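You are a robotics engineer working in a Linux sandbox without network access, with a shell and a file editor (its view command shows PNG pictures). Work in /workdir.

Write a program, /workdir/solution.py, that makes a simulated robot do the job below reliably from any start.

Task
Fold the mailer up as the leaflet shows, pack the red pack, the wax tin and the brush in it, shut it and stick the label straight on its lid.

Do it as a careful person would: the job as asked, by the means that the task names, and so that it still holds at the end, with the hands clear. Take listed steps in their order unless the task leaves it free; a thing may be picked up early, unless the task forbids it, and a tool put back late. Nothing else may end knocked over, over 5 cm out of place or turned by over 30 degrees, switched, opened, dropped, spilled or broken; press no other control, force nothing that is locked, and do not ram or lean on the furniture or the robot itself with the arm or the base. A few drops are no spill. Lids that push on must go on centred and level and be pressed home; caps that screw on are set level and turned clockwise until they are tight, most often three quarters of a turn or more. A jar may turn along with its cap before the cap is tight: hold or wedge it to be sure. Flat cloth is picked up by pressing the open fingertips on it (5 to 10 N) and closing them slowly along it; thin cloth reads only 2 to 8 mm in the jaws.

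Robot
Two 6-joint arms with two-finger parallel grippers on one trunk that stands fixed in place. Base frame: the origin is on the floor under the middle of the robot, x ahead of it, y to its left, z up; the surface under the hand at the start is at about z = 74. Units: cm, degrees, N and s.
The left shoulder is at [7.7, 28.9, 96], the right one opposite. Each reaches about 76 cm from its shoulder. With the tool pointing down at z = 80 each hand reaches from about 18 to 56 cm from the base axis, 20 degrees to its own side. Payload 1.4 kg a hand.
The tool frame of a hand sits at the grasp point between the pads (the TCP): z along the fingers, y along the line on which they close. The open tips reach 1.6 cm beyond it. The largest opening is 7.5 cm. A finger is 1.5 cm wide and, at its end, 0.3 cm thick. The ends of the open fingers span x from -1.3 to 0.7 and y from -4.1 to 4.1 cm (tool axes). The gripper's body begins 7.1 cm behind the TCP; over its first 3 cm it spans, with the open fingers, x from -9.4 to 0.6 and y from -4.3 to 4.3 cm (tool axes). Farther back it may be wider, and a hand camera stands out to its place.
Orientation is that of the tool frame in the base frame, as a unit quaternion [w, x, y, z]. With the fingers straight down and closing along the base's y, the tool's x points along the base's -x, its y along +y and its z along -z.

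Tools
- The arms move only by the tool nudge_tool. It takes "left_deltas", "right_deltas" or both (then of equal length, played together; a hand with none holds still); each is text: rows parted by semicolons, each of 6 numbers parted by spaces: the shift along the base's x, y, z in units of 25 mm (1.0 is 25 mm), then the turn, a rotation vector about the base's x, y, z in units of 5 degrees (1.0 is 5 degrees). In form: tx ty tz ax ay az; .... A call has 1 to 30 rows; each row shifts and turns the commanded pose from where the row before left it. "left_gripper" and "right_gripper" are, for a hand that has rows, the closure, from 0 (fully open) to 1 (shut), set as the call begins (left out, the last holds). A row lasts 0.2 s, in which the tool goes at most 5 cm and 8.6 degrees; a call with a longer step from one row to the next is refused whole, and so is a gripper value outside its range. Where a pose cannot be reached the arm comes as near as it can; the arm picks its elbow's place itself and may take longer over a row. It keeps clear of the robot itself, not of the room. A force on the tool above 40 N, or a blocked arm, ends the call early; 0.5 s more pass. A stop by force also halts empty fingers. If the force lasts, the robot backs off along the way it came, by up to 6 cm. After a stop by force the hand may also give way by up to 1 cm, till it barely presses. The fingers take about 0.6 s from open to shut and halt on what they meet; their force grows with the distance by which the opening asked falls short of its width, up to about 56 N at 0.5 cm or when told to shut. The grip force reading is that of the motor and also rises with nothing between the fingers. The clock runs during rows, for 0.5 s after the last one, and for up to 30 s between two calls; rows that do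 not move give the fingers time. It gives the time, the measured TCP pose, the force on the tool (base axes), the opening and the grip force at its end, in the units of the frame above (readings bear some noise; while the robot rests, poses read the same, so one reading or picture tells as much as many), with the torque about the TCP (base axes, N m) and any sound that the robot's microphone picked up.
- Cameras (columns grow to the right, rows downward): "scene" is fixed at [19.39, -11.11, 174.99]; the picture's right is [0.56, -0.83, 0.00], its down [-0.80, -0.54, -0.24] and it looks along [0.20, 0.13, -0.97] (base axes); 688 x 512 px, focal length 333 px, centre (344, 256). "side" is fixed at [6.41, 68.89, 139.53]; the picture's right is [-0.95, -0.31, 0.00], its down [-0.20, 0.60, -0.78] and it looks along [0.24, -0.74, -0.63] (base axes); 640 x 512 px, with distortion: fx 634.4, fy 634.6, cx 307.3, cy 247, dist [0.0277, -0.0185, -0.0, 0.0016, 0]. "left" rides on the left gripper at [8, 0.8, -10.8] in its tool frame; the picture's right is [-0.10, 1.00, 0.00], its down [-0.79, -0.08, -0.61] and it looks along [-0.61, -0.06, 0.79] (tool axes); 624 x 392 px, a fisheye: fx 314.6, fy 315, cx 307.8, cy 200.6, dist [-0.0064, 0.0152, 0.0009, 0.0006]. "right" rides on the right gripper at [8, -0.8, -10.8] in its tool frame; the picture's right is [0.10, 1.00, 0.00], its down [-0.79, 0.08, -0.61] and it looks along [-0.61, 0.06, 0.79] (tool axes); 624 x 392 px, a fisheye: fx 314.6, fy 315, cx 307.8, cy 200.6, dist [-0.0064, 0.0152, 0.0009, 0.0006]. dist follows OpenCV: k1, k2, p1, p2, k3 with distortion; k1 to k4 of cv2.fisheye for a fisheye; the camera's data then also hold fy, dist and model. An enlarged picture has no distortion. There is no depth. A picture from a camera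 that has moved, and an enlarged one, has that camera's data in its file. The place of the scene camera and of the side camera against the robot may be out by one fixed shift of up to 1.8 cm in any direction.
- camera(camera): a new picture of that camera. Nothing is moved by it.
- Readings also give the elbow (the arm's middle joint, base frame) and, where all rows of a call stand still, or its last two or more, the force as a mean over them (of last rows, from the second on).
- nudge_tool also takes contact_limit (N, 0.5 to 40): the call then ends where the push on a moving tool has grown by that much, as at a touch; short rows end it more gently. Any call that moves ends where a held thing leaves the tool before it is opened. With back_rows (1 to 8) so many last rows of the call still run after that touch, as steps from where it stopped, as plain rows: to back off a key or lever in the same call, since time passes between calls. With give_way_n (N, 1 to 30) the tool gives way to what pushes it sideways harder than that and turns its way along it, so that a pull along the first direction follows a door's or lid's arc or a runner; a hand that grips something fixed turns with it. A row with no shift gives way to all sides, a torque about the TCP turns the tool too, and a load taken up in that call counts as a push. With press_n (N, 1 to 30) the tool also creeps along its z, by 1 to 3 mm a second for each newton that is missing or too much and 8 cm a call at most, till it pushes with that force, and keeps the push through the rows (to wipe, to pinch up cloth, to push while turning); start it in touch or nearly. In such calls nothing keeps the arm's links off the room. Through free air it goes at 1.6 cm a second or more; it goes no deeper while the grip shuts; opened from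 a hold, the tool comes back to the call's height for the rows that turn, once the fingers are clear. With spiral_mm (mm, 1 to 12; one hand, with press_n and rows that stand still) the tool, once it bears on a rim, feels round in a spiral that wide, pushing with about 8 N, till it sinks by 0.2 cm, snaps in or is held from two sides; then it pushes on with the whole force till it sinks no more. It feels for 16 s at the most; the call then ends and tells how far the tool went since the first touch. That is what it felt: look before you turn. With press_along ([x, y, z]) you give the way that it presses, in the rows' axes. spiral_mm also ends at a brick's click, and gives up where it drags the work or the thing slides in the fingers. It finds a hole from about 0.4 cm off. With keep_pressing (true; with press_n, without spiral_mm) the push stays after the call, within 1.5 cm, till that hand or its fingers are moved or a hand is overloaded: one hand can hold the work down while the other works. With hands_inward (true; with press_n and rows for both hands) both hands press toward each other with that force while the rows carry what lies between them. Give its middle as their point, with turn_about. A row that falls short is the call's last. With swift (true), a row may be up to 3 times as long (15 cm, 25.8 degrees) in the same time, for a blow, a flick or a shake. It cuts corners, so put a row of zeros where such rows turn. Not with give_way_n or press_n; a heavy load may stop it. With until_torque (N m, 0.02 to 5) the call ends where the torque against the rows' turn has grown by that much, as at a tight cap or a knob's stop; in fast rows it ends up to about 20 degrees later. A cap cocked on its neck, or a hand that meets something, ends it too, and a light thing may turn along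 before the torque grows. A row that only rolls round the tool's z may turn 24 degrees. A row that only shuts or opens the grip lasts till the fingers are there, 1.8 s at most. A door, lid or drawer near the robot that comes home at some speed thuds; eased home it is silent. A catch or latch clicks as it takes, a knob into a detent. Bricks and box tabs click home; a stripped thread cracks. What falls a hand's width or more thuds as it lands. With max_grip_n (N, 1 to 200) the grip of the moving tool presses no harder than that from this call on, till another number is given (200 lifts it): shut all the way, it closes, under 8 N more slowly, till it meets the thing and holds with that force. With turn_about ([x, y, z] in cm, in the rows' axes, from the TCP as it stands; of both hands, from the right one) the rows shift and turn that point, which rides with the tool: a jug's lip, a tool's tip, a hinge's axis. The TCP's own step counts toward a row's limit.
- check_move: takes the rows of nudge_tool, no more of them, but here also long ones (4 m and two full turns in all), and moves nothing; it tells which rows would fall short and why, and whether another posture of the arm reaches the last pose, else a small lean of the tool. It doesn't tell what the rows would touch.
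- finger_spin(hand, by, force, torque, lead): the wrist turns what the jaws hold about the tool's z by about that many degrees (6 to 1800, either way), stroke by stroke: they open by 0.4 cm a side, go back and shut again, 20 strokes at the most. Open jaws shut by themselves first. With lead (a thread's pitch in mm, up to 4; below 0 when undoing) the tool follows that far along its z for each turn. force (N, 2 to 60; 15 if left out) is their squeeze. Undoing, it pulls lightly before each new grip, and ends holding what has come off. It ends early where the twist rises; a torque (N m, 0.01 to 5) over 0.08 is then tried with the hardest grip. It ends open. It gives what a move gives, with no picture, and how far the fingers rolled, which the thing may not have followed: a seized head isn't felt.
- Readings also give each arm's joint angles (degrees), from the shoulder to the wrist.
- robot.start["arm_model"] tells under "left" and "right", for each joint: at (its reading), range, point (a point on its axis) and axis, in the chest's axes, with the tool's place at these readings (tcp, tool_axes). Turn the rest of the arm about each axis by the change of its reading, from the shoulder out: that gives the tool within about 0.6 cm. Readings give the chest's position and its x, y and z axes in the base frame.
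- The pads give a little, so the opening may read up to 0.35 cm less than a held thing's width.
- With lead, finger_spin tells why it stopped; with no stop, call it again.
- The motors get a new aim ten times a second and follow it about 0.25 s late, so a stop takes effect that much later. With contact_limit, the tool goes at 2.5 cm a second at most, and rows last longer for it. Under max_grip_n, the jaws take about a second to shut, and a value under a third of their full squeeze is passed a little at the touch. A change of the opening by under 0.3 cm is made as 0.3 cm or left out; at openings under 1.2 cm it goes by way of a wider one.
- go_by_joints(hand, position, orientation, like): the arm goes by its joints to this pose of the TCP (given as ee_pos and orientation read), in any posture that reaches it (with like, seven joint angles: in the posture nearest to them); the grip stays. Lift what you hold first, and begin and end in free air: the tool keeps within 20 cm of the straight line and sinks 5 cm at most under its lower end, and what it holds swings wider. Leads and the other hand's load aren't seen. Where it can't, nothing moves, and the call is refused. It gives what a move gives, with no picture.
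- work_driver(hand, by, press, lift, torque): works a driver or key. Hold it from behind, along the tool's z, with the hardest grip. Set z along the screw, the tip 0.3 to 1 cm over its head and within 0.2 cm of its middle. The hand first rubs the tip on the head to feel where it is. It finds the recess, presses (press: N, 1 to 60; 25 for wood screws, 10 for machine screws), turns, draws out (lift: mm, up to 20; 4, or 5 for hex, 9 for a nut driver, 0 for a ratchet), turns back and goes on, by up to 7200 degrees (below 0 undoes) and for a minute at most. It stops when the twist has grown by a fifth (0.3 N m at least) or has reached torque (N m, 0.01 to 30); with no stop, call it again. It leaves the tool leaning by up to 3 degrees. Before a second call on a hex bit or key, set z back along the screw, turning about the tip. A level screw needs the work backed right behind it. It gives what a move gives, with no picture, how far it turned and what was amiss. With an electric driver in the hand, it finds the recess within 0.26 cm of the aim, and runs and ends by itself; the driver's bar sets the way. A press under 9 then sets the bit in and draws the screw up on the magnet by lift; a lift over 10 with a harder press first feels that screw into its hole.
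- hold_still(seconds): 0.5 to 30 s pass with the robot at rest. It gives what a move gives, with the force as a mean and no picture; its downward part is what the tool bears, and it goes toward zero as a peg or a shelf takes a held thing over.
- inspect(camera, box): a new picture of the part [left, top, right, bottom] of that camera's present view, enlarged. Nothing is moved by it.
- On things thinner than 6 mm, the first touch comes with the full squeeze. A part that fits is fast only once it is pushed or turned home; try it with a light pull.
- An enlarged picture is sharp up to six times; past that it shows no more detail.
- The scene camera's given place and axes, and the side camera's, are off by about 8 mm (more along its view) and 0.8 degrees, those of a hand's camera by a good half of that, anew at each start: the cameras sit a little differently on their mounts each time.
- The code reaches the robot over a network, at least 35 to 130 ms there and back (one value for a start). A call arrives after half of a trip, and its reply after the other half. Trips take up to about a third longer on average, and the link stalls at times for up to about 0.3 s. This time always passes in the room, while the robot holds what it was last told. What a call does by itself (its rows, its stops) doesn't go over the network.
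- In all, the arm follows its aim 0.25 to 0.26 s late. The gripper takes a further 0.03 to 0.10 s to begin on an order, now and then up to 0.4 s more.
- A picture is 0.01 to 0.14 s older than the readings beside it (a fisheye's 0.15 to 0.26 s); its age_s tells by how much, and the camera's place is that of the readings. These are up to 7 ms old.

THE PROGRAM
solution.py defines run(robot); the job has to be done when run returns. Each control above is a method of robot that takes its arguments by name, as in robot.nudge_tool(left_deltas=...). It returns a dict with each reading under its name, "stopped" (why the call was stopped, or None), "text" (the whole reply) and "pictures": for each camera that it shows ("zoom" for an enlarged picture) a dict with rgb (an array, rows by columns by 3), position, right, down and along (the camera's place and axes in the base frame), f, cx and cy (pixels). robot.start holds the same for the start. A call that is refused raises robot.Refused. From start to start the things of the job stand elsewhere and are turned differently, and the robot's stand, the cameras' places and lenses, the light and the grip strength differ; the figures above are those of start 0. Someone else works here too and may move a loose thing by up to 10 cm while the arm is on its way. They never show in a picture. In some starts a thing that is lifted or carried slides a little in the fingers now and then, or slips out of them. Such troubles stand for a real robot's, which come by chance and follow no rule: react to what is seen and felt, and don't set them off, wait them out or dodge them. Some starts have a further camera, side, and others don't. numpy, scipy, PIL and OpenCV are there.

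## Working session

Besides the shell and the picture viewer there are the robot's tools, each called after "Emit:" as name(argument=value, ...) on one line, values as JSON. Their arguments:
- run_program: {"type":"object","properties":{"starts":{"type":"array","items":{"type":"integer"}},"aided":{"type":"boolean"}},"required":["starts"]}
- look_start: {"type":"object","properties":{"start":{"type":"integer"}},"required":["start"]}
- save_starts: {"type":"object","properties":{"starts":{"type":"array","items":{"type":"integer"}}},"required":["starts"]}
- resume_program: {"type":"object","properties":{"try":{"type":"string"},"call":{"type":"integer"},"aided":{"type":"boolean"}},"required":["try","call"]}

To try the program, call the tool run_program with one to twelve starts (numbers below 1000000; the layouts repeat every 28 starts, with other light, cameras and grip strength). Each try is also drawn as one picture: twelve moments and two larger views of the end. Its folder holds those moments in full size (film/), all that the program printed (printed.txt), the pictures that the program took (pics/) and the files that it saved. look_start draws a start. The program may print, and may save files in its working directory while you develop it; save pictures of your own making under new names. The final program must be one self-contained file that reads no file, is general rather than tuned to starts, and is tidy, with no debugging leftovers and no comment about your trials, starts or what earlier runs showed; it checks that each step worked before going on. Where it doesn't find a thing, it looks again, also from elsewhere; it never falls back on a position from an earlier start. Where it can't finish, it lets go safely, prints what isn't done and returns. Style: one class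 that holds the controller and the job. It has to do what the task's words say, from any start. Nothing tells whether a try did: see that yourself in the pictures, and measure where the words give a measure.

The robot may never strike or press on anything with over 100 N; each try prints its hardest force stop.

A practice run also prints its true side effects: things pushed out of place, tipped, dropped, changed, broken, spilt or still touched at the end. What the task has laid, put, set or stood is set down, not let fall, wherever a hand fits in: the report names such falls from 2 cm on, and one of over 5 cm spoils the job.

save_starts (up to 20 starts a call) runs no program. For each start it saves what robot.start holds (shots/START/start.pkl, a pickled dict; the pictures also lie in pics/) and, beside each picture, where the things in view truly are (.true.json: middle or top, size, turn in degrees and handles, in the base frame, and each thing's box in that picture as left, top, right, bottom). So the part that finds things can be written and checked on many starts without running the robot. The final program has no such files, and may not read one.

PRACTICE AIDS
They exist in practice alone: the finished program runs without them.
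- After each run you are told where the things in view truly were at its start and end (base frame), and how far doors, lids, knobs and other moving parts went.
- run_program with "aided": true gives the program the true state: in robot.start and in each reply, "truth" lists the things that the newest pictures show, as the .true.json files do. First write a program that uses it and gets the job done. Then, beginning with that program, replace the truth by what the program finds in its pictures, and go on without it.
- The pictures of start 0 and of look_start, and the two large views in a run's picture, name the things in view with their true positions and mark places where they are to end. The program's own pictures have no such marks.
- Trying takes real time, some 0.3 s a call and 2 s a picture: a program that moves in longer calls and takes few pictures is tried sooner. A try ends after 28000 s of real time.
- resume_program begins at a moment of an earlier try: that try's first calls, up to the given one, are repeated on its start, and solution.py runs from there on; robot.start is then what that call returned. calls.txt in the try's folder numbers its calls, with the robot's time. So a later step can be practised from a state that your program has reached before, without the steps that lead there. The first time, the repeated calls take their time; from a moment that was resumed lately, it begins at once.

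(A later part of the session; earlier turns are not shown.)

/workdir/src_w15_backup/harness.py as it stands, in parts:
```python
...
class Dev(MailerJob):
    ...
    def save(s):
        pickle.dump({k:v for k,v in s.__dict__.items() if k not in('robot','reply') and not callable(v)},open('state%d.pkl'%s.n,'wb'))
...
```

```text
truly, at the start (base frame, cm): mailer middle [27.3, 3.5, 74.1], turned -103.0 degrees; red pack middle [27.8, -27.4, 74.8], turned 45.0 degrees; mailer inside top [27.6, 3.4, 74.3], turned -103.0 degrees; wax tin middle [50.4, -20.5, 74.8], turned 153.0 degrees; brush middle [34.1, -39.7, 74.9], turned -15.0 degrees; label middle [40.8, 32.8, 81.5], turned -113.0 degrees; mailer right back ear middle [33.0, -10.2, 74.1], turned to 0.0 degrees (shut 90.0, open 0.0); mailer right inner wall middle [22.7, -15.9, 74.1], turned to 0.0 degrees (shut 90.0, open 0.0); mailer right lid wing middle [41.8, -11.2, 74.1], turned to 0.0 degrees (shut 90.0, open 0.0); mailer right wall top middle [23.5, -12.6, 74.1], turned to 0.0 degrees (shut 90.0, open 0.0); mailer right outer wall middle [24.3, -9.2, 74.1], turned to -0.0 degrees (shut 90.0, open 0.0); mailer front wall middle [18.7, 5.5, 74.1], turned to 0.0 degrees (shut 90.0, open 0.0); mailer back wall middle [35.8, 1.5, 74.1], turned to -0.0 degrees (shut 90.0, open 0.0); mailer left outer wall middle [30.2, 16.2, 74.1], turned to -0.0 degrees (shut 90.0, open 0.0); mailer left front ear middle [21.5, 17.1, 74.1], turned to -0.0 degrees (shut 90.0, open 0.0); mailer left back ear middle [38.4, 13.2, 74.1], turned to 0.0 degrees (shut 90.0, open 0.0)
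truly, at the end (base frame, cm): mailer middle [43.1, -6.1, 74.1], turned -104.0 degrees; red pack middle [44.0, -0.9, 75.1], turned 76.0 degrees; wax tin middle [43.3, -6.1, 75.1], turned 133.0 degrees; brush middle [44.0, -10.6, 75.2], turned -104.0 degrees; label middle [43.3, -6.1, 80.4], turned -103.0 degrees; label feeder middle [44.5, 31.3, 77.7], turned -113.0 degrees; mailer right wall top middle [40.9, -15.3, 80.5], turned to 89.0 degrees (shut 90.0, open 0.0); mailer right outer wall middle [40.8, -15.6, 77.3], turned to 89.6 degrees (shut 90.0, open 0.0); mailer right front ear middle [37.8, -14.6, 77.2], turned to 89.8 degrees (shut 90.0, open 0.0); mailer right inner wall middle [40.9, -15.0, 77.4], turned to 90.3 degrees (shut 90.0, open 0.0); mailer right back ear middle [43.9, -16.0, 77.1], turned to 89.5 degrees (shut 90.0, open 0.0); mailer right lid wing middle [41.3, -14.0, 78.0], turned to 103.2 degrees (shut 90.0, open 0.0); mailer lid middle [43.1, -6.1, 80.2], turned to 91.2 degrees (shut 90.0, open 0.0); mailer front wall middle [37.5, -4.7, 77.3], turned to 89.2 degrees (shut 90.0, open 0.0); mailer tuck flap middle [37.8, -4.8, 77.2], turned to 88.4 degrees (shut 90.0, open 0.0); mailer back wall middle [48.5, -7.4, 77.3], turned to 91.2 degrees (shut 90.0, open 0.0)
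truly, parts that move: mailer right back ear turns from 90 (shut) to 0 (open) degrees: 0 at the start, -0.1 to 170.4 on the way, 89.5 at the end; mailer right inner wall turns from 90 (shut) to 0 (open) degrees: 0 at the start, -0.1 to 106.8 on the way, 90.3 at the end; mailer right lid wing turns from 90 (shut) to 0 (open) degrees: 0 at the start, -0.9 to 172 on the way, 103.2 at the end; mailer right wall top turns from 90 (shut) to 0 (open) degrees: 0 at the start, 0 to 99.4 on the way, 89 at the end; mailer right outer wall turns from 90 (shut) to 0 (open) degrees: -0 at the start, -0.2 to 90.5 on the way, 89.6 at the end; mailer front wall turns from 90 (shut) to 0 (open) degrees: 0 at the start, 0 to 144.8 on the way, 89.2 at the end; mailer back wall turns from 90 (shut) to 0 (open) degrees: -0 at the start, -0.1 to 91.2 on the way, 91.2 at the end; mailer left outer wall turns from 90 (shut) to 0 (open) degrees: -0 at the start, -0 to 90.4 on the way, 89.6 at the end

start 222: the program ran to its end; ended at 1346 s after 787 calls; force stops 0; side effects: none; picture: runs/142_start222/film.png
truly, at the start (base frame, cm): mailer middle [32.8, -0.8, 74.1], turned -68.0 degrees; red pack middle [28.3, -28.5, 74.8], turned 61.0 degrees; mailer inside top [33.1, -0.7, 74.3], turned -68.0 degrees; wax tin middle [61.6, -11.3, 74.8], turned -90.0 degrees; brush middle [53.3, -14.6, 74.9], turned -59.0 degrees; label middle [53.6, 35.7, 81.5], turned -109.0 degrees; mailer left outer wall middle [27.8, 11.2, 74.1], turned to -0.0 degrees (shut 90.0, open 0.0); mailer right wall top middle [39.0, -16.1, 74.1], turned to 0.0 degrees (shut 90.0, open 0.0); mailer left back ear middle [36.2, 13.6, 74.1], turned to 0.0 degrees (shut 90.0, open 0.0);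 mailer left wall top middle [26.5, 14.4, 74.1], turned to 0.0 degrees (shut 90.0, open 0.0); mailer right inner wall middle [40.3, -19.2, 74.1], turned to 0.0 degrees (shut 90.0, open 0.0); mailer right outer wall middle [37.7, -12.9, 74.1], turned to -0.0 degrees (shut 90.0, open 0.0); mailer right front ear middle [29.3, -15.2, 74.1], turned to -0.0 degrees (shut 90.0, open 0.0); mailer left inner wall middle [25.2, 17.6, 74.1], turned to 0.0 degrees (shut 90.0, open 0.0); mailer left front ear middle [20.2, 7.0, 74.1], turned to -0.0 degrees (shut 90.0, open 0.0); mailer back wall middle [40.9, 2.5, 74.1], turned to -0.0 degrees (shut 90.0, open 0.0)
truly, at the end (base frame, cm): mailer middle [40.4, -6.2, 74.1], turned -86.0 degrees; red pack middle [39.9, -0.7, 75.1], turned 100.0 degrees; mailer inside top [40.8, -6.2, 74.3], turned -86.0 degrees; wax tin middle [40.9, -5.5, 75.1], turned -111.0 degrees; brush middle [40.8, -11.0, 75.2], turned -86.0 degrees; label middle [40.8, -5.8, 80.4], turned -85.0 degrees; mailer right wall top middle [41.1, -15.7, 80.5], turned to 84.8 degrees (shut 90.0, open 0.0); mailer right front ear middle [37.9, -15.9, 77.2], turned to 89.5 degrees (shut 90.0, open 0.0); mailer right outer wall middle [41.1, -16.0, 77.3], turned to 89.6 degrees (shut 90.0, open 0.0); label feeder middle [57.4, 34.4, 77.7], turned -109.0 degrees; mailer right inner wall middle [41.1, -15.3, 77.4], turned to 94.5 degrees (shut 90.0, open 0.0); mailer right lid wing middle [41.1, -14.3, 78.0], turned to 103.3 degrees (shut 90.0, open 0.0); mailer right back ear middle [44.2, -15.5, 77.1], turned to 89.5 degrees (shut 90.0, open 0.0); mailer lid middle [40.4, -6.2, 80.2], turned to 91.2 degrees (shut 90.0, open 0.0); mailer front wall middle [34.7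, -6.6, 77.3], turned to 89.2 degrees (shut 90.0, open 0.0); mailer tuck flap middle [35.0, -6.6, 77.2], turned to 88.4 degrees (shut 90.0, open 0.0)
truly, parts that move: mailer left outer wall turns from 90 (shut) to 0 (open) degrees: -0 at the start, -0 to 90.5 on the way, 89.6 at the end; mailer right wall top turns from 90 (shut) to 0 (open) degrees: 0 at the start, 0 to 99.2 on the way, 84.8 at the end; mailer left back ear turns from 90 (shut) to 0 (open) degrees: 0 at the start, -0.1 to 169.7 on the way, 89.5 at the end; mailer left wall top turns from 90 (shut) to 0 (open) degrees: 0 at the start, 0 to 99 on the way, 80.7 at the end; mailer right inner wall turns from 90 (shut) to 0 (open) degrees: 0 at the start, 0 to 97.1 on the way, 94.5 at the end; mailer right outer wall turns from 90 (shut) to 0 (open) degrees: -0 at the start, -0 to 90.5 on the way, 89.6 at the end; mailer right front ear turns from 90 (shut) to 0 (open) degrees: -0 at the start, -24.8 to 172 on the way, 89.5 at the end; mailer left inner wall turns from 90 (shut) to 0 (open) degrees: 0 at the start, 0 to 99.9 on the way, 98.5 at the end

start 223: the program ran to its end; ended at 1957 s after 1129 calls; force stops 0; side effects: none; picture: runs/142_start223/film.png
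truly, at the start (base frame, cm): mailer middle [22.6, -0.6, 74.1], turned -102.0 degrees; red pack middle [35.1, -27.8, 74.8], turned -4.0 degrees; mailer inside top [23.0, -0.7, 74.3], turned -102.0 degrees; wax tin middle [53.1, -28.6, 74.8], turned 108.0 degrees; brush middle [49.2, -19.1, 74.9], turned 30.0 degrees; label middle [40.6, 26.7, 81.5], turned -72.0 degrees; mailer left back ear middle [33.5, 9.4, 74.1], turned to 0.0 degrees (shut 90.0, open 0.0); mailer left outer wall middle [25.2, 12.2, 74.1], turned to -0.0 degrees (shut 90.0, open 0.0); mailer right lid wing middle [37.5, -14.9, 74.1], turned to 0.0 degrees (shut 90.0, open 0.0); mailer left wall top middle [25.9, 15.6, 74.1], turned to 0.0 degrees (shut 90.0, open 0.0); mailer right back ear middle [28.7, -14.1, 74.1], turned to 0.0 degrees (shut 90.0, open 0.0); mailer left lid wing middle [41.9, 6.7, 74.1], turned to 0.0 degrees (shut 90.0, open 0.0); mailer left inner wall middle [26.6, 18.9, 74.1], turned to 0.0 degrees (shut 90.0, open 0.0); mailer back wall middle [31.2, -2.3, 74.1], turned to -0.0 degrees (shut 90.0, open 0.0); mailer right inner wall middle [18.6, -20.1, 74.1], turned to 0.0 degrees (shut 90.0, open 0.0); mailer right wall top middle [19.3, -16.7, 74.1], turned to 0.0 degrees (shut 90.0, open 0.0)
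truly, at the end (base frame, cm): mailer middle [42.5, -6.4, 74.1], turned -90.0 degrees; red pack middle [42.9, -1.2, 75.1], turned -90.0 degrees; mailer inside top [42.9, -6.4, 74.3], turned -90.0 degrees; wax tin middle [43.0, -6.0, 75.1], turned 139.0 degrees; brush middle [42.5, -11.3, 75.2], turned 89.0 degrees; label middle [43.0, -6.4, 80.4], turned -91.0 degrees; label feeder middle [44.4, 28.0, 77.7], turned -72.0 degrees; mailer right wall top middle [42.5, -15.9, 80.5], turned to 82.6 degrees (shut 90.0, open 0.0); mailer right outer wall middle [42.5, -16.2, 77.3], turned to 89.6 degrees (shut 90.0, open 0.0); mailer right inner wall middle [42.5, -15.5, 77.4], turned to 96.7 degrees (shut 90.0, open 0.0); mailer right lid wing middle [42.6, -14.5, 78.0], turned to 103.2 degrees (shut 90.0, open 0.0); mailer right back ear middle [45.6, -15.9, 77.1], turned to 89.5 degrees (shut 90.0, open 0.0); mailer lid middle [42.5, -6.4, 80.2], turned to 91.2 degrees (shut 90.0, open 0.0); mailer front wall middle [36.8, -6.4, 77.3], turned to 89.2 degrees (shut 90.0, open 0.0); mailer tuck flap middle [37.1, -6.4, 77.2], turned to 88.4 degrees (shut 90.0, open 0.0); mailer back wall middle [48.1, -6.4, 77.3], turned to 91.2 degrees (shut 90.0, open 0.0)
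truly, parts that move: mailer left back ear turns from 90 (shut) to 0 (open) degrees: 0 at the start, 0 to 172 on the way, 89.5 at the end; mailer left outer wall turns from 90 (shut) to 0 (open) degrees: -0 at the start, -0.2 to 90.4 on the way, 89.6 at the end; mailer right lid wing turns from 90 (shut) to 0 (open) degrees: 0 at the start, -1 to 172 on the way, 103.2 at the end; mailer left wall top turns from 90 (shut) to 0 (open) degrees: 0 at the start, -0.1 to 99.1 on the way, 80.4 at the end; mailer right back ear turns from 90 (shut) to 0 (open) degrees: 0 at the start, 0 to 167.9 on the way, 89.5 at the end; mailer left lid wing turns from 90 (shut) to 0 (open) degrees: 0 at the start, 0 to 172 on the way, 98.6 at the end; mailer left inner wall turns from 90 (shut) to 0 (open) degrees: 0 at the start, 0 to 107.7 on the way, 98.8 at the end; mailer back wall turns from 90 (shut) to 0 (open) degrees: -0 at the start, -0.1 to 92.3 on the way, 91.2 at the end
```

```bash
cd /workdir; ls; ls src; ls runs/142_start215 runs/142_start215/pics; cat runs/142_start215/printed.txt; cat runs/142_start220/printed.txt; ls runs/142_start220/pics | wc -l
```

```text
__pycache__
dev
final_v1.py
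pics
runs
shots
solution.py
src
src_w14_backup
src_w15_backup
start0
tmp
const.py
ctl.py
dry.py
e.py
e1.py
e2.py
e3.py
ed.py
final.sh
finish.py
fold.py
geo.py
harness.py
lg.sh
lib.py
mk.sh
model.py
off.py
p_.py
plan.py
r.sh
see.py
sight.py
t10.py
t11.py
t12.py
t13.py
t14.py
t15.py
t16.py
t17.py
t18.py
t19.py
t2.py
t20.py
t21.py
t22.py
t23.py
t24.py
t25.py
t26.py
t27.py
t28.py
t29.py
t3.py
t30.py
t31.py
t4.py
t5.py
t6.py
t7.py
t8.py
t9.py
tr.sh
v1.py
v2.py
runs/142_start215:
calls.txt
film
film.png
pics
printed.txt
solution.py

runs/142_start215/pics:
000_left.json
000_left.png
000_right.json
000_right.png
000_scene.json
000_scene.png
000_side.json
000_side.png
004_scene.json
004_scene.png
005_left.json
005_left.png
006_right.json
006_right.png
010_left.json
010_left.png
012_left.json
012_left.png
015_left.json
015_left.png
017_left.json
017_left.png
020_left.json
020_left.png
022_left.json
022_left.png
025_left.json
025_left.png
028_left.json
028_left.png
030_left.json
030_left.png
033_left.json
033_left.png
035_left.json
035_left.png
038_left.json
038_left.png
042_right.json
042_right.png
044_right.json
044_right.png
047_right.json
047_right.png
049_right.json
049_right.png
052_right.json
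052_right.png
054_right.json
054_right.png
057_right.json
057_right.png
059_right.json
059_right.png
062_right.json
062_right.png
064_right.json
064_right.png
067_right.json
067_right.png
069_right.json
069_right.png
081_left.json
081_left.png
082_right.json
082_right.png
085_scene.json
085_scene.png
086_left.json
086_left.png
087_right.json
087_right.png
091_left.json
091_left.png
093_left.json
093_left.png
095_left.json
095_left.png
098_left.json
098_left.png
100_left.json
100_left.png
102_left.json
102_left.png
105_left.json
105_left.png
107_left.json
107_left.png
110_left.json
110_left.png
112_left.json
112_left.png
114_left.json
114_left.png
117_left.json
117_left.png
121_right.json
121_right.png
123_right.json
123_right.png
125_right.json
125_right.png
127_right.json
127_right.png
130_right.json
130_right.png
132_right.json
132_right.png
134_right.json
134_right.png
137_right.json
137_right.png
139_right.json
139_right.png
141_right.json
141_right.png
143_right.json
143_right.png
146_right.json
146_right.png
156_left.json
156_left.png
157_right.json
157_right.png
160_scene.json
160_scene.png
161_left.json
161_left.png
162_right.json
162_right.png
165_left.json
165_left.png
167_left.json
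167_left.png
169_left.json
169_left.png
172_left.json
172_left.png
174_left.json
174_left.png
176_left.json
176_left.png
179_left.json
179_left.png
181_left.json
181_left.png
183_left.json
183_left.png
185_left.json
185_left.png
188_left.json
188_left.png
190_left.json
190_left.png
193_right.json
193_right.png
195_right.json
195_right.png
198_right.json
198_right.png
200_right.json
200_right.png
202_right.json
202_right.png
204_right.json
204_right.png
206_right.json
206_right.png
209_right.json
209_right.png
211_right.json
211_right.png
213_right.json
213_right.png
215_right.json
215_right.png
217_right.json
217_right.png
Stopped: the right camera did not see the mailer well enough. Not done: measuring the blank, finding the things, folding the mailer, packing it, shutting it, labelling it.
Stopped: the brush could not be moved. Not done: packing it, shutting it, labelling it.
458
```

```bash
cd /workdir/src; cat sight.py
```

```text
GRID = np.stack(np.meshgrid(np.arange(12, 78, 0.5), np.arange(-52, 66, 0.5), TABLE, indexing="ij"), -1)[:, :, 0]


def sample(image, pixels):
    return ndimage.map_coordinates(image, [pixels[..., 1], pixels[..., 0]], order=1, mode="constant")


def fill(image, pixels, value=1):
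    cv2.fillPoly(image, [np.round(np.clip(pixels, -5000, 5000) * 16).astype(np.int32)], value, shift=4)
    return image


def make_view(picture, camera, hidden=()):
    """A picture with its colours measured against the table's, and `card`: 1 on cardboard, -1 off it, 0 where unsure."""
    rgb = cv2.GaussianBlur(picture["rgb"].astype(np.float32), (0, 0), 0.8) + 8
    some = rgb[::4, ::4].reshape(-1, 3)
    plain = some[np.ptp(np.log(some), axis=1) < 0.24]
    plain = plain[plain[:, 1] > max(70, 0.5 * np.percentile(some[:, 0], 95))]
    red, green, blue = np.moveaxis(rgb / (np.median(plain, 0) if len(plain) > 100 else np.percentile(some[:, 0], 95)), 2, 0)
    card = np.clip(np.log(red / blue) / 0.23 - 1, -1, 1)
    sure = (np.abs(np.log(red * blue / green ** 2) + 0.1) < 0.35) & (red > np.where(card > 0, 0.2, 0.55))
    view = SimpleNamespace(picture=picture, camera=camera, red=red, green=green, blue=blue, maps={},
                           card=(card * sure).astype(np.float32), seen=np.ones(card.shape, np.float32))
    if picture.get("model") == "fisheye":
        view.seen = cv2.circle(0 * view.seen, (int(picture["cx"]), int(picture["cy"])), int(picture["f"]), 1, -1)
    for points in hidden:
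        view.seen[solid_mask(view, points) > 0] = 0
    view.card *= np.maximum(view.seen, (card > 0) & (red > 0.45))
    return view


@lru_cache(None)
def panel_rim(name):
    """Points around a panel of the flat blank, each followed by one just outside, one farther along and one above."""
    outline = PANELS[name].outline
    if cv2.contourArea(outline.astype(np.float32), True) < 0:
        outline = outline[::-1]
    rim = []
    for a, b in zip(outline, np.roll(outline, -1, 0)):
        along = np.r_[unit(b - a), 0]
        for point in np.linspace(a, b, int(np.linalg.norm(b - a) / 0.6) + 1, endpoint=False):
            rim.append(np.r_[point, CARD / 2] + CARD / 2 * np.array([0 * UP, np.cross(along, UP), along, UP]))
    return np.array(rim)


def mailer_rims(folds):
    return np.vstack([carry(panel_frame(name, folds), panel_rim(name)) for name in PANELS])


def mailer_mask(view, pixels):
    mask = np.zeros(view.card.shape, np.uint8)
    for outline in np.split(pixels, np.cumsum([len(panel_rim(name)) for name in PANELS])[:-1]):
        fill(mask, outline)
    return mask


def covered(evidence, mask):
    return cv2.mean(evidence, mask)[0] * cv2.countNonZero(mask)


def pixel_size(view, point):
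    return np.linalg.norm(point - view.camera[:3, 3]) / view.picture["f"]


def mailer_score(views, frame, rims):
    """Square centimetres of cardboard, less those of other things, that the mailer would cover in the views."""
    points = carry(frame, rims[:, 0])
    return sum(covered(view.card, mailer_mask(view, project(view.picture, view.camera, points))) * pixel_size(view, frame[:3, 3]) ** 2
               for view in views)


def find_edges(view, camera, rims, reach):
    """For the rim points on the silhouette, how many pixels farther out the cardboard really ends."""
    pixels = project(view.picture, camera, rims)
    out, along, above = np.moveaxis(pixels[:, 1:] - pixels[:, :1], 1, 0)
    normals = unit(along[:, ::-1] * (1, -1))
    normals *= np.sign((normals * out).sum(1))[:, None]
    facing = np.sign(((rims[:, 3] - rims[:, 0]) * (camera[:3, 3] - rims[:, 0])).sum(1))
    pixels = pixels[:, 0] + above * facing[:, None]
    mask = mailer_mask(view, pixels).astype(np.float32)
    chosen = np.flatnonzero((sample(1 - mask, pixels[:, None] + normals[:, None] * vec(3, 6)[:, None]).min(1) > 0.9)
                            & (sample(mask, pixels - 4 * normals) > 0.9))
    offsets = np.arange(-reach - 4, reach + 4.1, 0.5)
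    profiles = sample(view.card, pixels[chosen, None] + normals[chosen, None] * offsets[:, None])
    windows = np.lib.stride_tricks.sliding_window_view(profiles, 17, axis=1)
    strength = np.minimum(windows[..., :4].mean(2), -windows[..., -4:].mean(2)) + 0.25 * (windows[..., 6] - windows[..., 10])
    best = (strength - 0.1 * np.abs(offsets[8:-8]) / reach).argmax(1)
    found = strength.max(1) > 0.6
    windows = windows[np.arange(len(best)), best][found]
    high, low = windows[:, :3].mean(1), windows[:, -3:].mean(1)
    misses = offsets[best[found]] - 0.25 + 0.5 * (windows.sum(1) - 17 * low) / np.maximum(high - low, 0.5)
    telling = (np.abs(profiles[:, [0, -1]]).min(1) > 0.5) | found
    return chosen[found], normals[chosen[found]], misses, telling.sum()


def fit_outline(views, model, spread, reaches=(1.2, 0.8, 0.5, 0.3, 0.25)):
    """Fit the terms of `model(view, terms)`, which gives a camera pose and rim points, to the cardboard's edges."""
    terms, prior = np.zeros(len(spread)), np.diag(np.asarray(spread, float) ** -2)
    for reach in reaches:
        slopes, misses, telling = [], [], 0
        for view in views:
            camera, rims = model(view, terms)
            size = pixel_size(view, rims[:60, 0].mean(0))
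            chosen, normals, miss, count = find_edges(view, camera, rims, max(2, round(reach / size)))
            models = [model(view, terms + step) for step in np.vstack([0 * terms, 0.01 * np.eye(len(terms))])]
            across = np.array([(project(view.picture, camera, rims[chosen, 0]) * normals).sum(1) for camera, rims in models])
            slopes.append((across[1:] - across[0]).T / 0.01 * size)
            misses.append(miss * size)
            telling += count
        slopes, misses, step = np.vstack(slopes), np.concatenate(misses), 0 * terms
        for _ in range(5):
            weighted = slopes.T / (1 + ((misses - slopes @ step) / (reach / 3)) ** 2) / 0.15 ** 2
            step = np.linalg.solve(weighted @ slopes + prior, weighted @ misses - prior @ terms)
        terms = terms + step
    return SimpleNamespace(terms=terms, weight=weighted @ slopes, count=len(misses), share=len(misses) / max(telling, 1))


def place_camera(view, rims, doubt):
    """Where a camera must be to see the mailer as it does, with its aim in doubt by some degrees."""
    points, outside = rims[::4, 0], rims[::4, 0] + 8 * (rims[::4, 1] - rims[::4, 0])
    free = sample(mailer_mask(view, project(view.picture, view.camera, rims[:, 0])), project(view.picture, view.camera, outside)) == 0
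    pairs = np.array([points + 0.6 * (points - outside), points - 0.6 * (points - outside)])[:, free]
    soft = cv2.GaussianBlur(view.card, (0, 0), 3)
    steps = np.linspace(-doubt, doubt, 2 * int(min(doubt + 2, 6)) + 1)
    cameras = [view.camera @ pose(rotation=turn(angles)) for angles in block(steps, steps, steps[::2])]
    start = max(cameras, key=lambda camera: vec(1, -1) @ sample(soft, project(view.picture, camera, pairs)).sum(1))
    fit = fit_outline([view], lambda view, terms: (shifted(start, terms), rims), np.repeat([1.2, doubt / 2], 3), (1.5, 1.2, 0.8, 0.5, 0.3, 0.25))
    fit.camera = shifted(start, fit.terms)
    return fit


def search_mailer(views, places, folds):
    """The place near one of those given at which the mailer's shape best covers the cardboard in the views."""
    rims = mailer_rims(folds)

    def score(place):
        return mailer_score(views, on_table(*place), rims)

    return max((climb(score, start, (2, 2, 8)) for start in sorted(places, key=score)[-4:]), key=lambda found: found[1])[0]


def fit_mailer(views, places, folds, loose):
    """The mailer's place and folds in the views; the `loose` folds may be at any angle, the others are nearly known."""
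    folds, place = dict(folds), places[0]
    for starts in (places, None):
        place = search_mailer(views, [place] if starts is None else starts, folds)
        for name in loose:
            angles = np.r_[folds[name], 0, folds["back wall"]] if name == "base" else np.r_[folds[name], np.arange(-12, 125, 6)]
            folds[name] = max(angles, key=lambda angle: mailer_score(views, on_table(*place), mailer_rims({**folds, name: angle}))
                              - 0.01 * abs(angle - angles[0]))

    def state(terms):
        return on_table(*place + terms[:3]), {name: folds[name] + change for name, change in zip(PANELS, terms[3:])}

    @lru_cache(None)
    def rims(*terms):
        box, angles = state(terms)
        return carry(box, mailer_rims(angles))

    def model(view, terms):
        errors = terms[3 + len(PANELS):].reshape(-1, 6)[[other is view for other in views]][0]
        return shifted(view.camera, errors), rims(*terms[:3 + len(PANELS)])

    spread = [2, 2, 8] + [12 if name in loose else 0.7 for name in PANELS] + [0.1, 0.1, 0.1, 0.25, 0.25, 0.25] * len(views)
    fit = fit_outline(views, model, spread)
    fit.box, fit.folds = state(fit.terms)
    return fit


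def find_fingertips(pictures, mount):
    """Pixels of the two open fingertips, which stay put in all pictures of a hand's camera."""
    brightness = np.percentile([picture["rgb"][..., 0] for picture in pictures], 70, axis=0)
    tips = []
    for left, top in project(pictures[0], mount, FINGER_ENDS).astype(int) - 20:
        patch = cv2.resize(brightness[top:top + 40, left:left + 40], None, fx=4, fy=4)
        dark = np.argwhere(patch <= (patch[0].mean() + np.percentile(patch, 3)) / 2)
        tips.append((dark[dark[:, 0] < dark[0, 0] + 8].mean(0)[::-1] + 0.5) / 4 - 0.5 + (left, top))
    return np.array(tips)


def climb(score, start, steps, rounds=4):
    """Pattern search for the terms with the highest score."""
    terms, steps = np.array(start, float), np.diag(steps).astype(float)
    best = score(terms)
    while rounds:
        trials = terms + np.vstack([steps, -steps])
        scores = [score(trial) for trial in trials]
        if max(scores) > best:
            terms, best = trials[np.argmax(scores)], max(scores)
        else:
            steps, rounds = steps / 2, rounds - 1
    return terms, best


def evidence(view, name):
    """For each pixel, from -1 to 1, how much it looks like the named thing; 0 where it is hidden."""
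    if name not in view.maps:
        redness, warmth = np.log(view.red / view.green), np.log(view.red / view.blue)
        dark = np.minimum((0.5 - np.maximum(view.red, view.green)) / 0.08, (redness + 0.3) / 0.1)
        likeness = {
            "red pack": lambda: np.minimum((redness - 0.55) / 0.2, (redness - 0.7 * warmth) / 0.1),
            "wax tin": lambda: np.minimum((-redness - 0.28) / 0.12, (warmth - redness) / 0.06),
            "brush": lambda: np.minimum(np.maximum(dark, (redness - 0.3) / 0.05), (0.2 + 0.6 * warmth - redness) / 0.1),
            "wood": lambda: np.minimum(np.minimum(redness - 0.18, view.red - 0.52) / 0.05, (0.2 + 0.6 * warmth - redness) / 0.1),
            "label feeder": lambda: np.where(view.green > 1.15, 0, dark + 0.6),
            "label": lambda: np.minimum((view.blue - 0.8) / 0.2, (0.3 - warmth) / 0.2),
            "leaflet": lambda: (warmth - 0.07) / 0.05 * (view.red > 0.5),
            "table": lambda: np.minimum((0.15 - np.abs(warmth) - np.abs(redness)) / 0.05, (view.green - 0.55) / 0.1),
        }[name]()
        likeness = np.clip(likeness, -1, 1).astype(np.float32)
        if name == "red pack":
            lettering = int(4 / pixel_size(view, np.r_[view.camera[:2, 3], TABLE])) | 1
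            likeness = cv2.morphologyEx(likeness, cv2.MORPH_CLOSE, cv2.getStructuringElement(cv2.MORPH_ELLIPSE, (lettering, lettering)))
        view.maps[name] = likeness * view.seen
    return view.maps[name]


def top_view(views, name, height):
    """The share of the views in which each place of GRID, at this height, looks like the named thing."""
    found, seen = 0, 0.3
    for view in views:
        points = GRID + UP * height
        pixels = project(view.picture, view.camera, points)
        rays = view.camera[:3, 3] - points
        weight = sample(view.seen, pixels) * unit(rays)[..., 2] ** 2 * (rays @ view.camera[:3, 2] < 0)
        found, seen = found + weight * (sample(evidence(view, name), pixels) + 1) / 2, seen + weight
    return found / seen


def solid_mask(view, points):
    mask = np.zeros(view.card.shape, np.uint8)
    points = points[unit(points - view.camera[:3, 3]) @ view.camera[:3, 2] > 0.25]
    if len(points) < 3:
        return mask
    return fill(mask, cv2.convexHull(project(view.picture, view.camera, points).astype(np.float32))[:, 0])


def fit_solid(views, name, places):
    """The best of the places for a loose thing, refined, and how much more it looks like the thing there than around."""
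    body, label = np.maximum(solid_points(name), (-99, -99, TIN_RIM if name == "wax tin" else 0)), carry(LABEL_SEAT, LABEL)

    def total(place, points, kind=None):
        return sum(covered(evidence(view, kind) if kind else view.seen, solid_mask(view, carry(on_table(*place), points))) for view in views)

    def score(place):
        return total(place, body, name) + (3 * total(place, label, "label") if name == "label feeder" else 0)

    place, best = max((climb(score, start, (1, 1, 10), 5) for start in sorted(places, key=score)[-3 if name == "label feeder" else -1:]),
                      key=lambda found: found[1])
    wider = body * (1.6, 1.6, 1)
    around = (total(place, wider, name) - total(place, body, name)) / (total(place, wider) - total(place, body) + 1)
    share = ((best - 100) / (total(place, body) + 100) - around) / 2
    if name == "brush":
        share *= min(1, 6 * (total(place, body, "wood") / (total(place, body) + 1) + 1))
    return on_table(*place), share


def find_thing(views, name, allowed):
    """Where a loose thing stands among the allowed places of GRID, or None."""
    size = SOLIDS[name].max(0)
    found = top_view(views, name, size[2] - 0.3)
    radius = np.linalg.norm(block(*[np.arange(-9, 9.1, 0.5)] * 2, 0), axis=1).reshape(37, 37)
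    inside, ring = radius < size[1], np.abs(radius - 1.2 * size[0] - 1.2) < 0.5
    score = cv2.filter2D(found, -1, inside / inside.sum() - 1.5 * ring / ring.sum()) * allowed
    peaks = np.argwhere((score == ndimage.maximum_filter(score, 13)) & (score > 0.1))
    starts, least = (block((0, -3, 3), (0, -4, 4), (-30, 0, 30)), 0.72) if name == "label feeder" else (block(0, 0, range(-90, 90, 20)), 0.25)
    fits = [fit_solid(views, name, starts + (*GRID[i, j, :2], 0)) for i, j in sorted(peaks, key=lambda peak: score[tuple(peak)])[-4:]]
    frame, share = max(fits, key=lambda fit: fit[1], default=(None, 0))
    return frame if share > least else None


def find_leaflet(views, box):
    """Where the leaflet stands behind the blank."""
    for view in views:
        evidence(view, "leaflet")[mailer_mask(view, project(view.picture, view.camera, carry(box, mailer_rims({})[:, 0]))) > 0] = -1
    return fit_solid(views, "leaflet", block(box[0, 3] + np.arange(28, 50, 5), np.arange(-24, 25, 8), (-20, 0, 20)))[0]


def find_label(views, frame):
    """The pose of the label, seen against the lid near the given frame, or None."""
    def placed(terms):
        return frame @ about(LABEL[0], (0, terms[3], 0)) @ pose((*terms[:2], 0), turn((0, 0, terms[2])))

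    def contrast(view, terms):
        inner, outer = (solid_mask(view, carry(placed(terms), LABEL + border * np.sign(LABEL))) for border in (0, 0.7))
        return cv2.mean(view.card, outer & ~inner)[0] - cv2.mean(view.card, inner)[0]

    def score(terms):
        return sum(contrast(view, terms) for view in views) - (terms[3] / 80) ** 2

    starts = np.pad(block((0, -1.5, 1.5), (0, -1.5, 1.5), (0, -12, 12)), ((0, 0), (0, 1)))
    terms = climb(score, max(starts, key=score), (0.6, 0.6, 6, 6), 5)[0]
    return placed(terms) if any(contrast(view, terms) > 0.7 for view in views) else None


def robot_cover(arm, tool, own):
    """Clouds of points whose hulls cover what an arm hides, from its own camera or from another."""
    fingers = [part.points for part in hand_parts(arm.side, round(arm.width, 1))[:6]]
    clouds = [carry(tool, (points[:, None] + block((0, 0.4), (-0.25, 0.4), (0, 0.3)) * vec(1, np.sign(points[:, 1].mean()), 1)).reshape(-1, 3))
              for points in fingers]
    clouds.append(carry(tool, block((-9.4, -4, 0.6), np.linspace(-7.5, 7.5, 5), (-9, -5))))
    if not own:
        spikes = unit(block(*[(-1, 0, 1)] * 3))
        clouds += [ball[:3] + spikes * (ball[3] + 1) for ball in np.vstack([arm_balls(arm, arm.angles), hand_balls(tool)[8:]])]
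    return clouds + [block((4, 16.7), arm.side * (y + vec(0, 2.5, 5)), (79.2, 86.2)) for y in range(0, 42, 4)]
```

```bash
cd /workdir/src; cat see.py
```

```text
    # Seeing

    def view(self, name, points=None):
        """A new picture of a camera, enlarged around the points if any are given."""
        hidden = [cloud for arm in self.arms.values() for cloud in robot_cover(arm, self.where(arm), arm.name == name)]
        if name in HANDS:
            return make_view(self.robot.camera(camera=name)["pictures"][name], self.camera(self.arms[name]), hidden)
        if points is None:
            picture = self.robot.camera(camera=name)["pictures"][name]
        else:
            whole = self.robot.start["pictures"][name]
            pixels = project(whole, self.scene_error @ camera_pose(whole), points)
            size = vec(*whole["rgb"].shape[1::-1])
            low = np.clip(pixels.min(0) - 0.05 * whole["f"], 0, size - 60)
            high = np.clip(pixels.max(0) + 0.05 * whole["f"], low + 60, size)
            picture = self.robot.inspect(camera=name, box=[int(x) for x in (*low, *high)])["pictures"]["zoom"]
        return make_view(picture, self.scene_error @ camera_pose(picture), hidden)

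    def camera(self, arm):
        return self.where(arm) @ shifted(arm.mount, arm.errors[6:12])

    def look(self, *names, guesses=((),)):
        """Measure where the mailer is and how it is folded; the named folds have been worked on, and may be as in one of the guesses."""
        views = [self.view(name, self.mailer_points(self.box)) for name in self.cameras]
        guesses = [{**self.folds, **dict(zip(names, guess))} for guess in guesses]
        place, names = place_of(self.box), ("base", "back wall", *names)
        fit = max((fit_mailer(views, [place], folds, names) for folds in guesses), key=lambda fit: fit.share)
        if fit.share < 0.8:
            places = place + block((0, -5, 5, -10, 10), (0, -5, 5, -10, 10), (0, -20, 20))
            names += ("front wall", "left outer wall", "right outer wall", "lid")
            fit = max(fit, fit_mailer(views, places, guesses[0], names), key=lambda fit: fit.share)
        if fit.share < 0.55 or fit.count < 40:
            raise Trouble("the mailer cannot be made out")
        self.box, self.folds = fit.box, fit.folds
        return fit

    def find_blank(self):
        self.folds = dict.fromkeys(PANELS, 0.0)
        for arm in self.arms.values():
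            arm.errors = ERROR_MEAN
            self.travel(arm, pose((33, 30 * arm.side, 97), lean(arm, 60, 3)), 7.5)
        places = block(np.arange(20, 51, 5), np.arange(-15, 26, 5), np.arange(-40, 41, 20))
        self.box = on_table(*search_mailer([self.view(name) for name in ("scene", *HANDS)], places, self.folds))

    def calibrate(self):
        """Learn the errors of both arms and their cameras from views of the flat blank."""
        self.find_blank()
        sightings, pictures, rims = [], {name: [] for name in HANDS}, mailer_rims({})
        for arm, poses in ((self.left, STUDY_POSES), (self.right, STUDY_POSES), (self.left, STUDY_POSES[1:3])):
            self.park(self.other(arm))
            middle = vec(max(self.box[0, 3], 31), arm.side * max(arm.side * self.box[1, 3], -11), TABLE)
            for x, y, z, *angles in poses:
                try:
                    self.travel(arm, pose(middle + (x, arm.side * y, z), lean(arm, *angles)))
                except Trouble:
                    continue
                view = self.view(arm.name)
                fit = place_camera(view, carry(self.box, rims), 10 if len(pictures[arm.name]) < 2 else 4)
                if fit.count > 50 and fit.share > 0.8:
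                    doubt = 0.1 * np.linalg.inv(fit.weight + 1e-4 * np.eye(6)) + np.diag(np.repeat([0.05, 0.1], 3) ** 2)
                    sightings.append((arm, arm.angles, arm.way, inverse(self.box) @ fit.camera, np.linalg.cholesky(np.linalg.inv(doubt)).T))
                    pictures[arm.name].append(view.picture)
                    if len(pictures[arm.name]) in (1, 2, 3, 6):
                        self.solve_errors(sightings)
            if len(pictures[arm.name]) < 7 or sightings[-1][0] is not arm:
                raise Trouble("the %s camera did not see the mailer well enough" % arm.name)
            arm.tips = find_fingertips(pictures[arm.name], shifted(arm.mount, arm.errors[6:12]))
            misfit = self.solve_errors(sightings)
        self.log('calibrated', misfit, len(sightings))
        if misfit > 2:
            raise Trouble("the views of the mailer do not agree")
        self.calibrate_scene()
        self.park(self.left)
        self.calibrate_scene()

    def calibrate_scene(self):
        rims = carry(self.box, mailer_rims(self.folds))
        view = self.view("scene", rims[:, 0])
        fit = place_camera(view, rims, 2)
        self.log('scene', fit.count, fit.share, fit.terms)
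        if fit.count > 100 and fit.share > 0.8:
            self.scene_error = fit.camera @ inverse(camera_pose(view.picture))
            self.cameras = ("scene", *HANDS)

    def solve_errors(self, sightings):
        loads = [weight_torques(arm, angles) for arm, angles, *_ in sightings]

        def misses(terms):
            box, errors = on_table(*terms[:3]), dict(zip(HANDS, terms[3:].reshape(2, -1)))
            found = [(errors[name] - ERROR_MEAN) / ERROR_SPREAD for name in HANDS]
            mounts = {name: shifted(arm.mount, errors[name][6:12]) for name, arm in self.arms.items()}
            for (arm, angles, way, camera, weight), load in zip(sightings, loads):
                found.append(weight @ difference(true_pose(arm, angles, way, errors[arm.name], load) @ mounts[arm.name], box @ camera))
            for name, arm in self.arms.items():
                if arm.tips is not None:
                    found.append((project(self.robot.start["pictures"][name], mounts[name], FINGER_ENDS) - arm.tips).ravel())
            return np.concatenate(found)

        best = least_squares(misses, np.r_[place_of(self.box), self.left.errors, self.right.errors], loss="soft_l1", f_scale=2, ftol=1e-3)
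        self.box, (self.left.errors, self.right.errors) = on_table(*best.x[:3]), best.x[3:].reshape(2, -1)
        return np.sqrt(np.mean(best.fun ** 2))

    def scan(self, arm):
        """Views of this arm's half of the table, each time from somewhat other places."""
        views, aside = [], pose(next(self.scan_shifts))
        for x, y, yaw in SURVEY_POSES:
            with suppress(Trouble):
                self.travel(arm, pose((x, y * arm.side, 95), lean(arm, yaw, 10)) @ aside, 7.5, max_grip_n=200)
                views.append(self.view(arm.name))
        if self.folds["back wall"] > 80:
            self.hover(arm, carry(self.box, (-1, 0, 3)))
            views.append(self.view(arm.name))
        self.park(arm)
        return views

    def survey(self):
        """Find the label feeder, the leaflet and the things to pack."""
        views = self.scan(self.left) + self.scan(self.right) + [self.view(name) for name in self.cameras[:-2]]
        left = GRID[..., 1] > self.box[1, 3] + 8
        for name in ("label feeder", *ITEMS):
            frame = find_thing(views, name, ~left if name in ITEMS else left & (GRID[..., 0] > 22))
            if frame is not None:
                self.things[name] = frame
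        if "label feeder" not in self.things:
            raise Trouble("the label feeder was not found")
        loose = [self.mailer_points(self.box)] + [carry(self.things[name], solid_points(name)) for name in ITEMS if name in self.things]
        self.bare = (top_view(views, "table", 0) > 0.5) | (KDTree(np.vstack(loose)).query(GRID)[0] < 2)
        self.things["leaflet"] = find_leaflet(views, self.box)
        self.sight_feeder()
        self.park(self.left)

    def hover(self, arm, point):
        """Bring a hand over a point, with its camera on it."""
        obstacles, heading = self.obstacles(arm), heading_of(point - arm.points[0])
        for distance in (11, 17):
            for yaw, pitch in ((0, np.clip(point[0] - 42, 5, 25)), (40, 5), (80, 5), (0, 40), (40, -15), (80, -15)):
                rotation = lean(arm, yaw - arm.side * heading, pitch)
                goal = pose(point - rotation @ (-0.5, 0, distance), rotation)
                angles = self.postures(arm, goal)
                if angles is not None and angles[2] < 140 and room(arm, angles, 7.5, obstacles) > 2:
                    return self.travel(arm, goal, 7.5, max_grip_n=200)

    def has_moved(self, name):
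        """Whether the right hand's camera misses an item at the place where it was seen."""
        frame, share = fit_solid([self.view("right")], name, [place_of(self.things[name])])
        self.log('there', name, round(share, 2), (frame - self.things[name])[:2, 3].round(1))
        return share < 0.12 or np.linalg.norm((frame - self.things[name])[:2, 3]) > 1.2

    def locate(self, name):
        """Look at an item from close by; if it is not there any more, look for it all over the table."""
        arm = self.right
        for _ in range(4):
            frame = None
            if name in self.things:
                self.hover(arm, carry(self.things[name], UP))
                frame = find_thing([self.view(arm.name)], name, np.linalg.norm(GRID - self.things[name][:3, 3], axis=-1) < 14)
            if frame is not None and np.hypot(*(frame - self.things[name])[:2, 3]) < 2.5:
                self.things[name] = frame
                return
            self.things.pop(name, None)
            if frame is None:
                frame = find_thing(self.scan(arm) + [self.view(camera) for camera in self.cameras[:-2]], name, True)
            if frame is not None:
                self.things[name] = frame
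        raise Trouble("the %s was not found" % name)
```

```bash
cd /workdir/runs/142_start215/pics; python3 -c "
from PIL import Image
fs=['000_right','000_left','042_right','044_right','047_right','052_right','057_right','062_right','010_left']
ims=[Image.open(f+'.png').convert('RGB') for f in fs]
W=Image.new('RGB',(624*3,392*3))
for i,m in enumerate(ims): W.paste(m,(624*(i%3),392*(i//3)))
W.save('/workdir/tmp/a.png')
"; cat /workdir/src/lib.py; cat 042_right.json
```

```text
import pickle,sys,time,glob
for f in('geo','model','sight','const'): exec(open(f'/workdir/src/{f}.py').read())
sys.path.append('/workdir/dev'); from u import mont
np.set_printoptions(precision=2,suppress=True,linewidth=200)
def rundir(r): 
    a=str(r).split('_'); return sorted(glob.glob('/workdir/runs/%s_start%s'%('*' if a[0]=='l' else '%03d'%int(a[0]),a[1] if a[1:] else '*')))[-1]
def recs(r):
    f=open(rundir(r)+'/views.pkl','rb'); o=[]
    while f.peek(1): o.append(pickle.load(f))
    return o
def mk(d):
    p=dict(d['picture']); p['rgb']=cv2.imdecode(p['rgb'],1)[...,::-1].copy(); v=make_view(p,d['camera'])
    v.seen*=np.unpackbits(d['seen'])[:v.card.size].reshape(v.card.shape); v.card*=np.maximum(v.seen,(v.card>0)&(v.red>.45)); v.d=d; return v
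def draw(v,box=None,folds=None,ev=False):
    d=v.d; im=v.picture['rgb'].copy() if ev is False else np.repeat((np.clip(v.card if ev is True else ev,-1,1)*127+128).astype(np.uint8)[...,None],3,2)
    box=d['box'] if box is None else box
    if box is not None:
        for q in project(v.picture,v.camera,carry(box,mailer_rims(d['folds'] if folds is None else folds)[:,0])): cv2.circle(im,tuple(np.clip(q,-9,999).round().astype(int)),1,(255,0,255))
    cv2.putText(im,'%d %s'%(d['n'],d['name']),(5,25),0,.9,(255,255,0),2); return im
def show(ims,n=3,k=.7): mont(ims,'/workdir/tmp/a.png',n,k)
{"position": [22.8, -1.06, 104.85], "right": [-0.1018, 0.9948, 0.0043], "down": [0.7916, 0.0784, 0.606], "along": [0.6025, 0.0651, -0.7955], "f": 314.6, "cx": 307.8, "cy": 200.6, "fy": 315.0, "dist": [-0.0064, 0.0152, 0.0009, 0.0006], "model": "fisheye", "age_s": 0.233}
```

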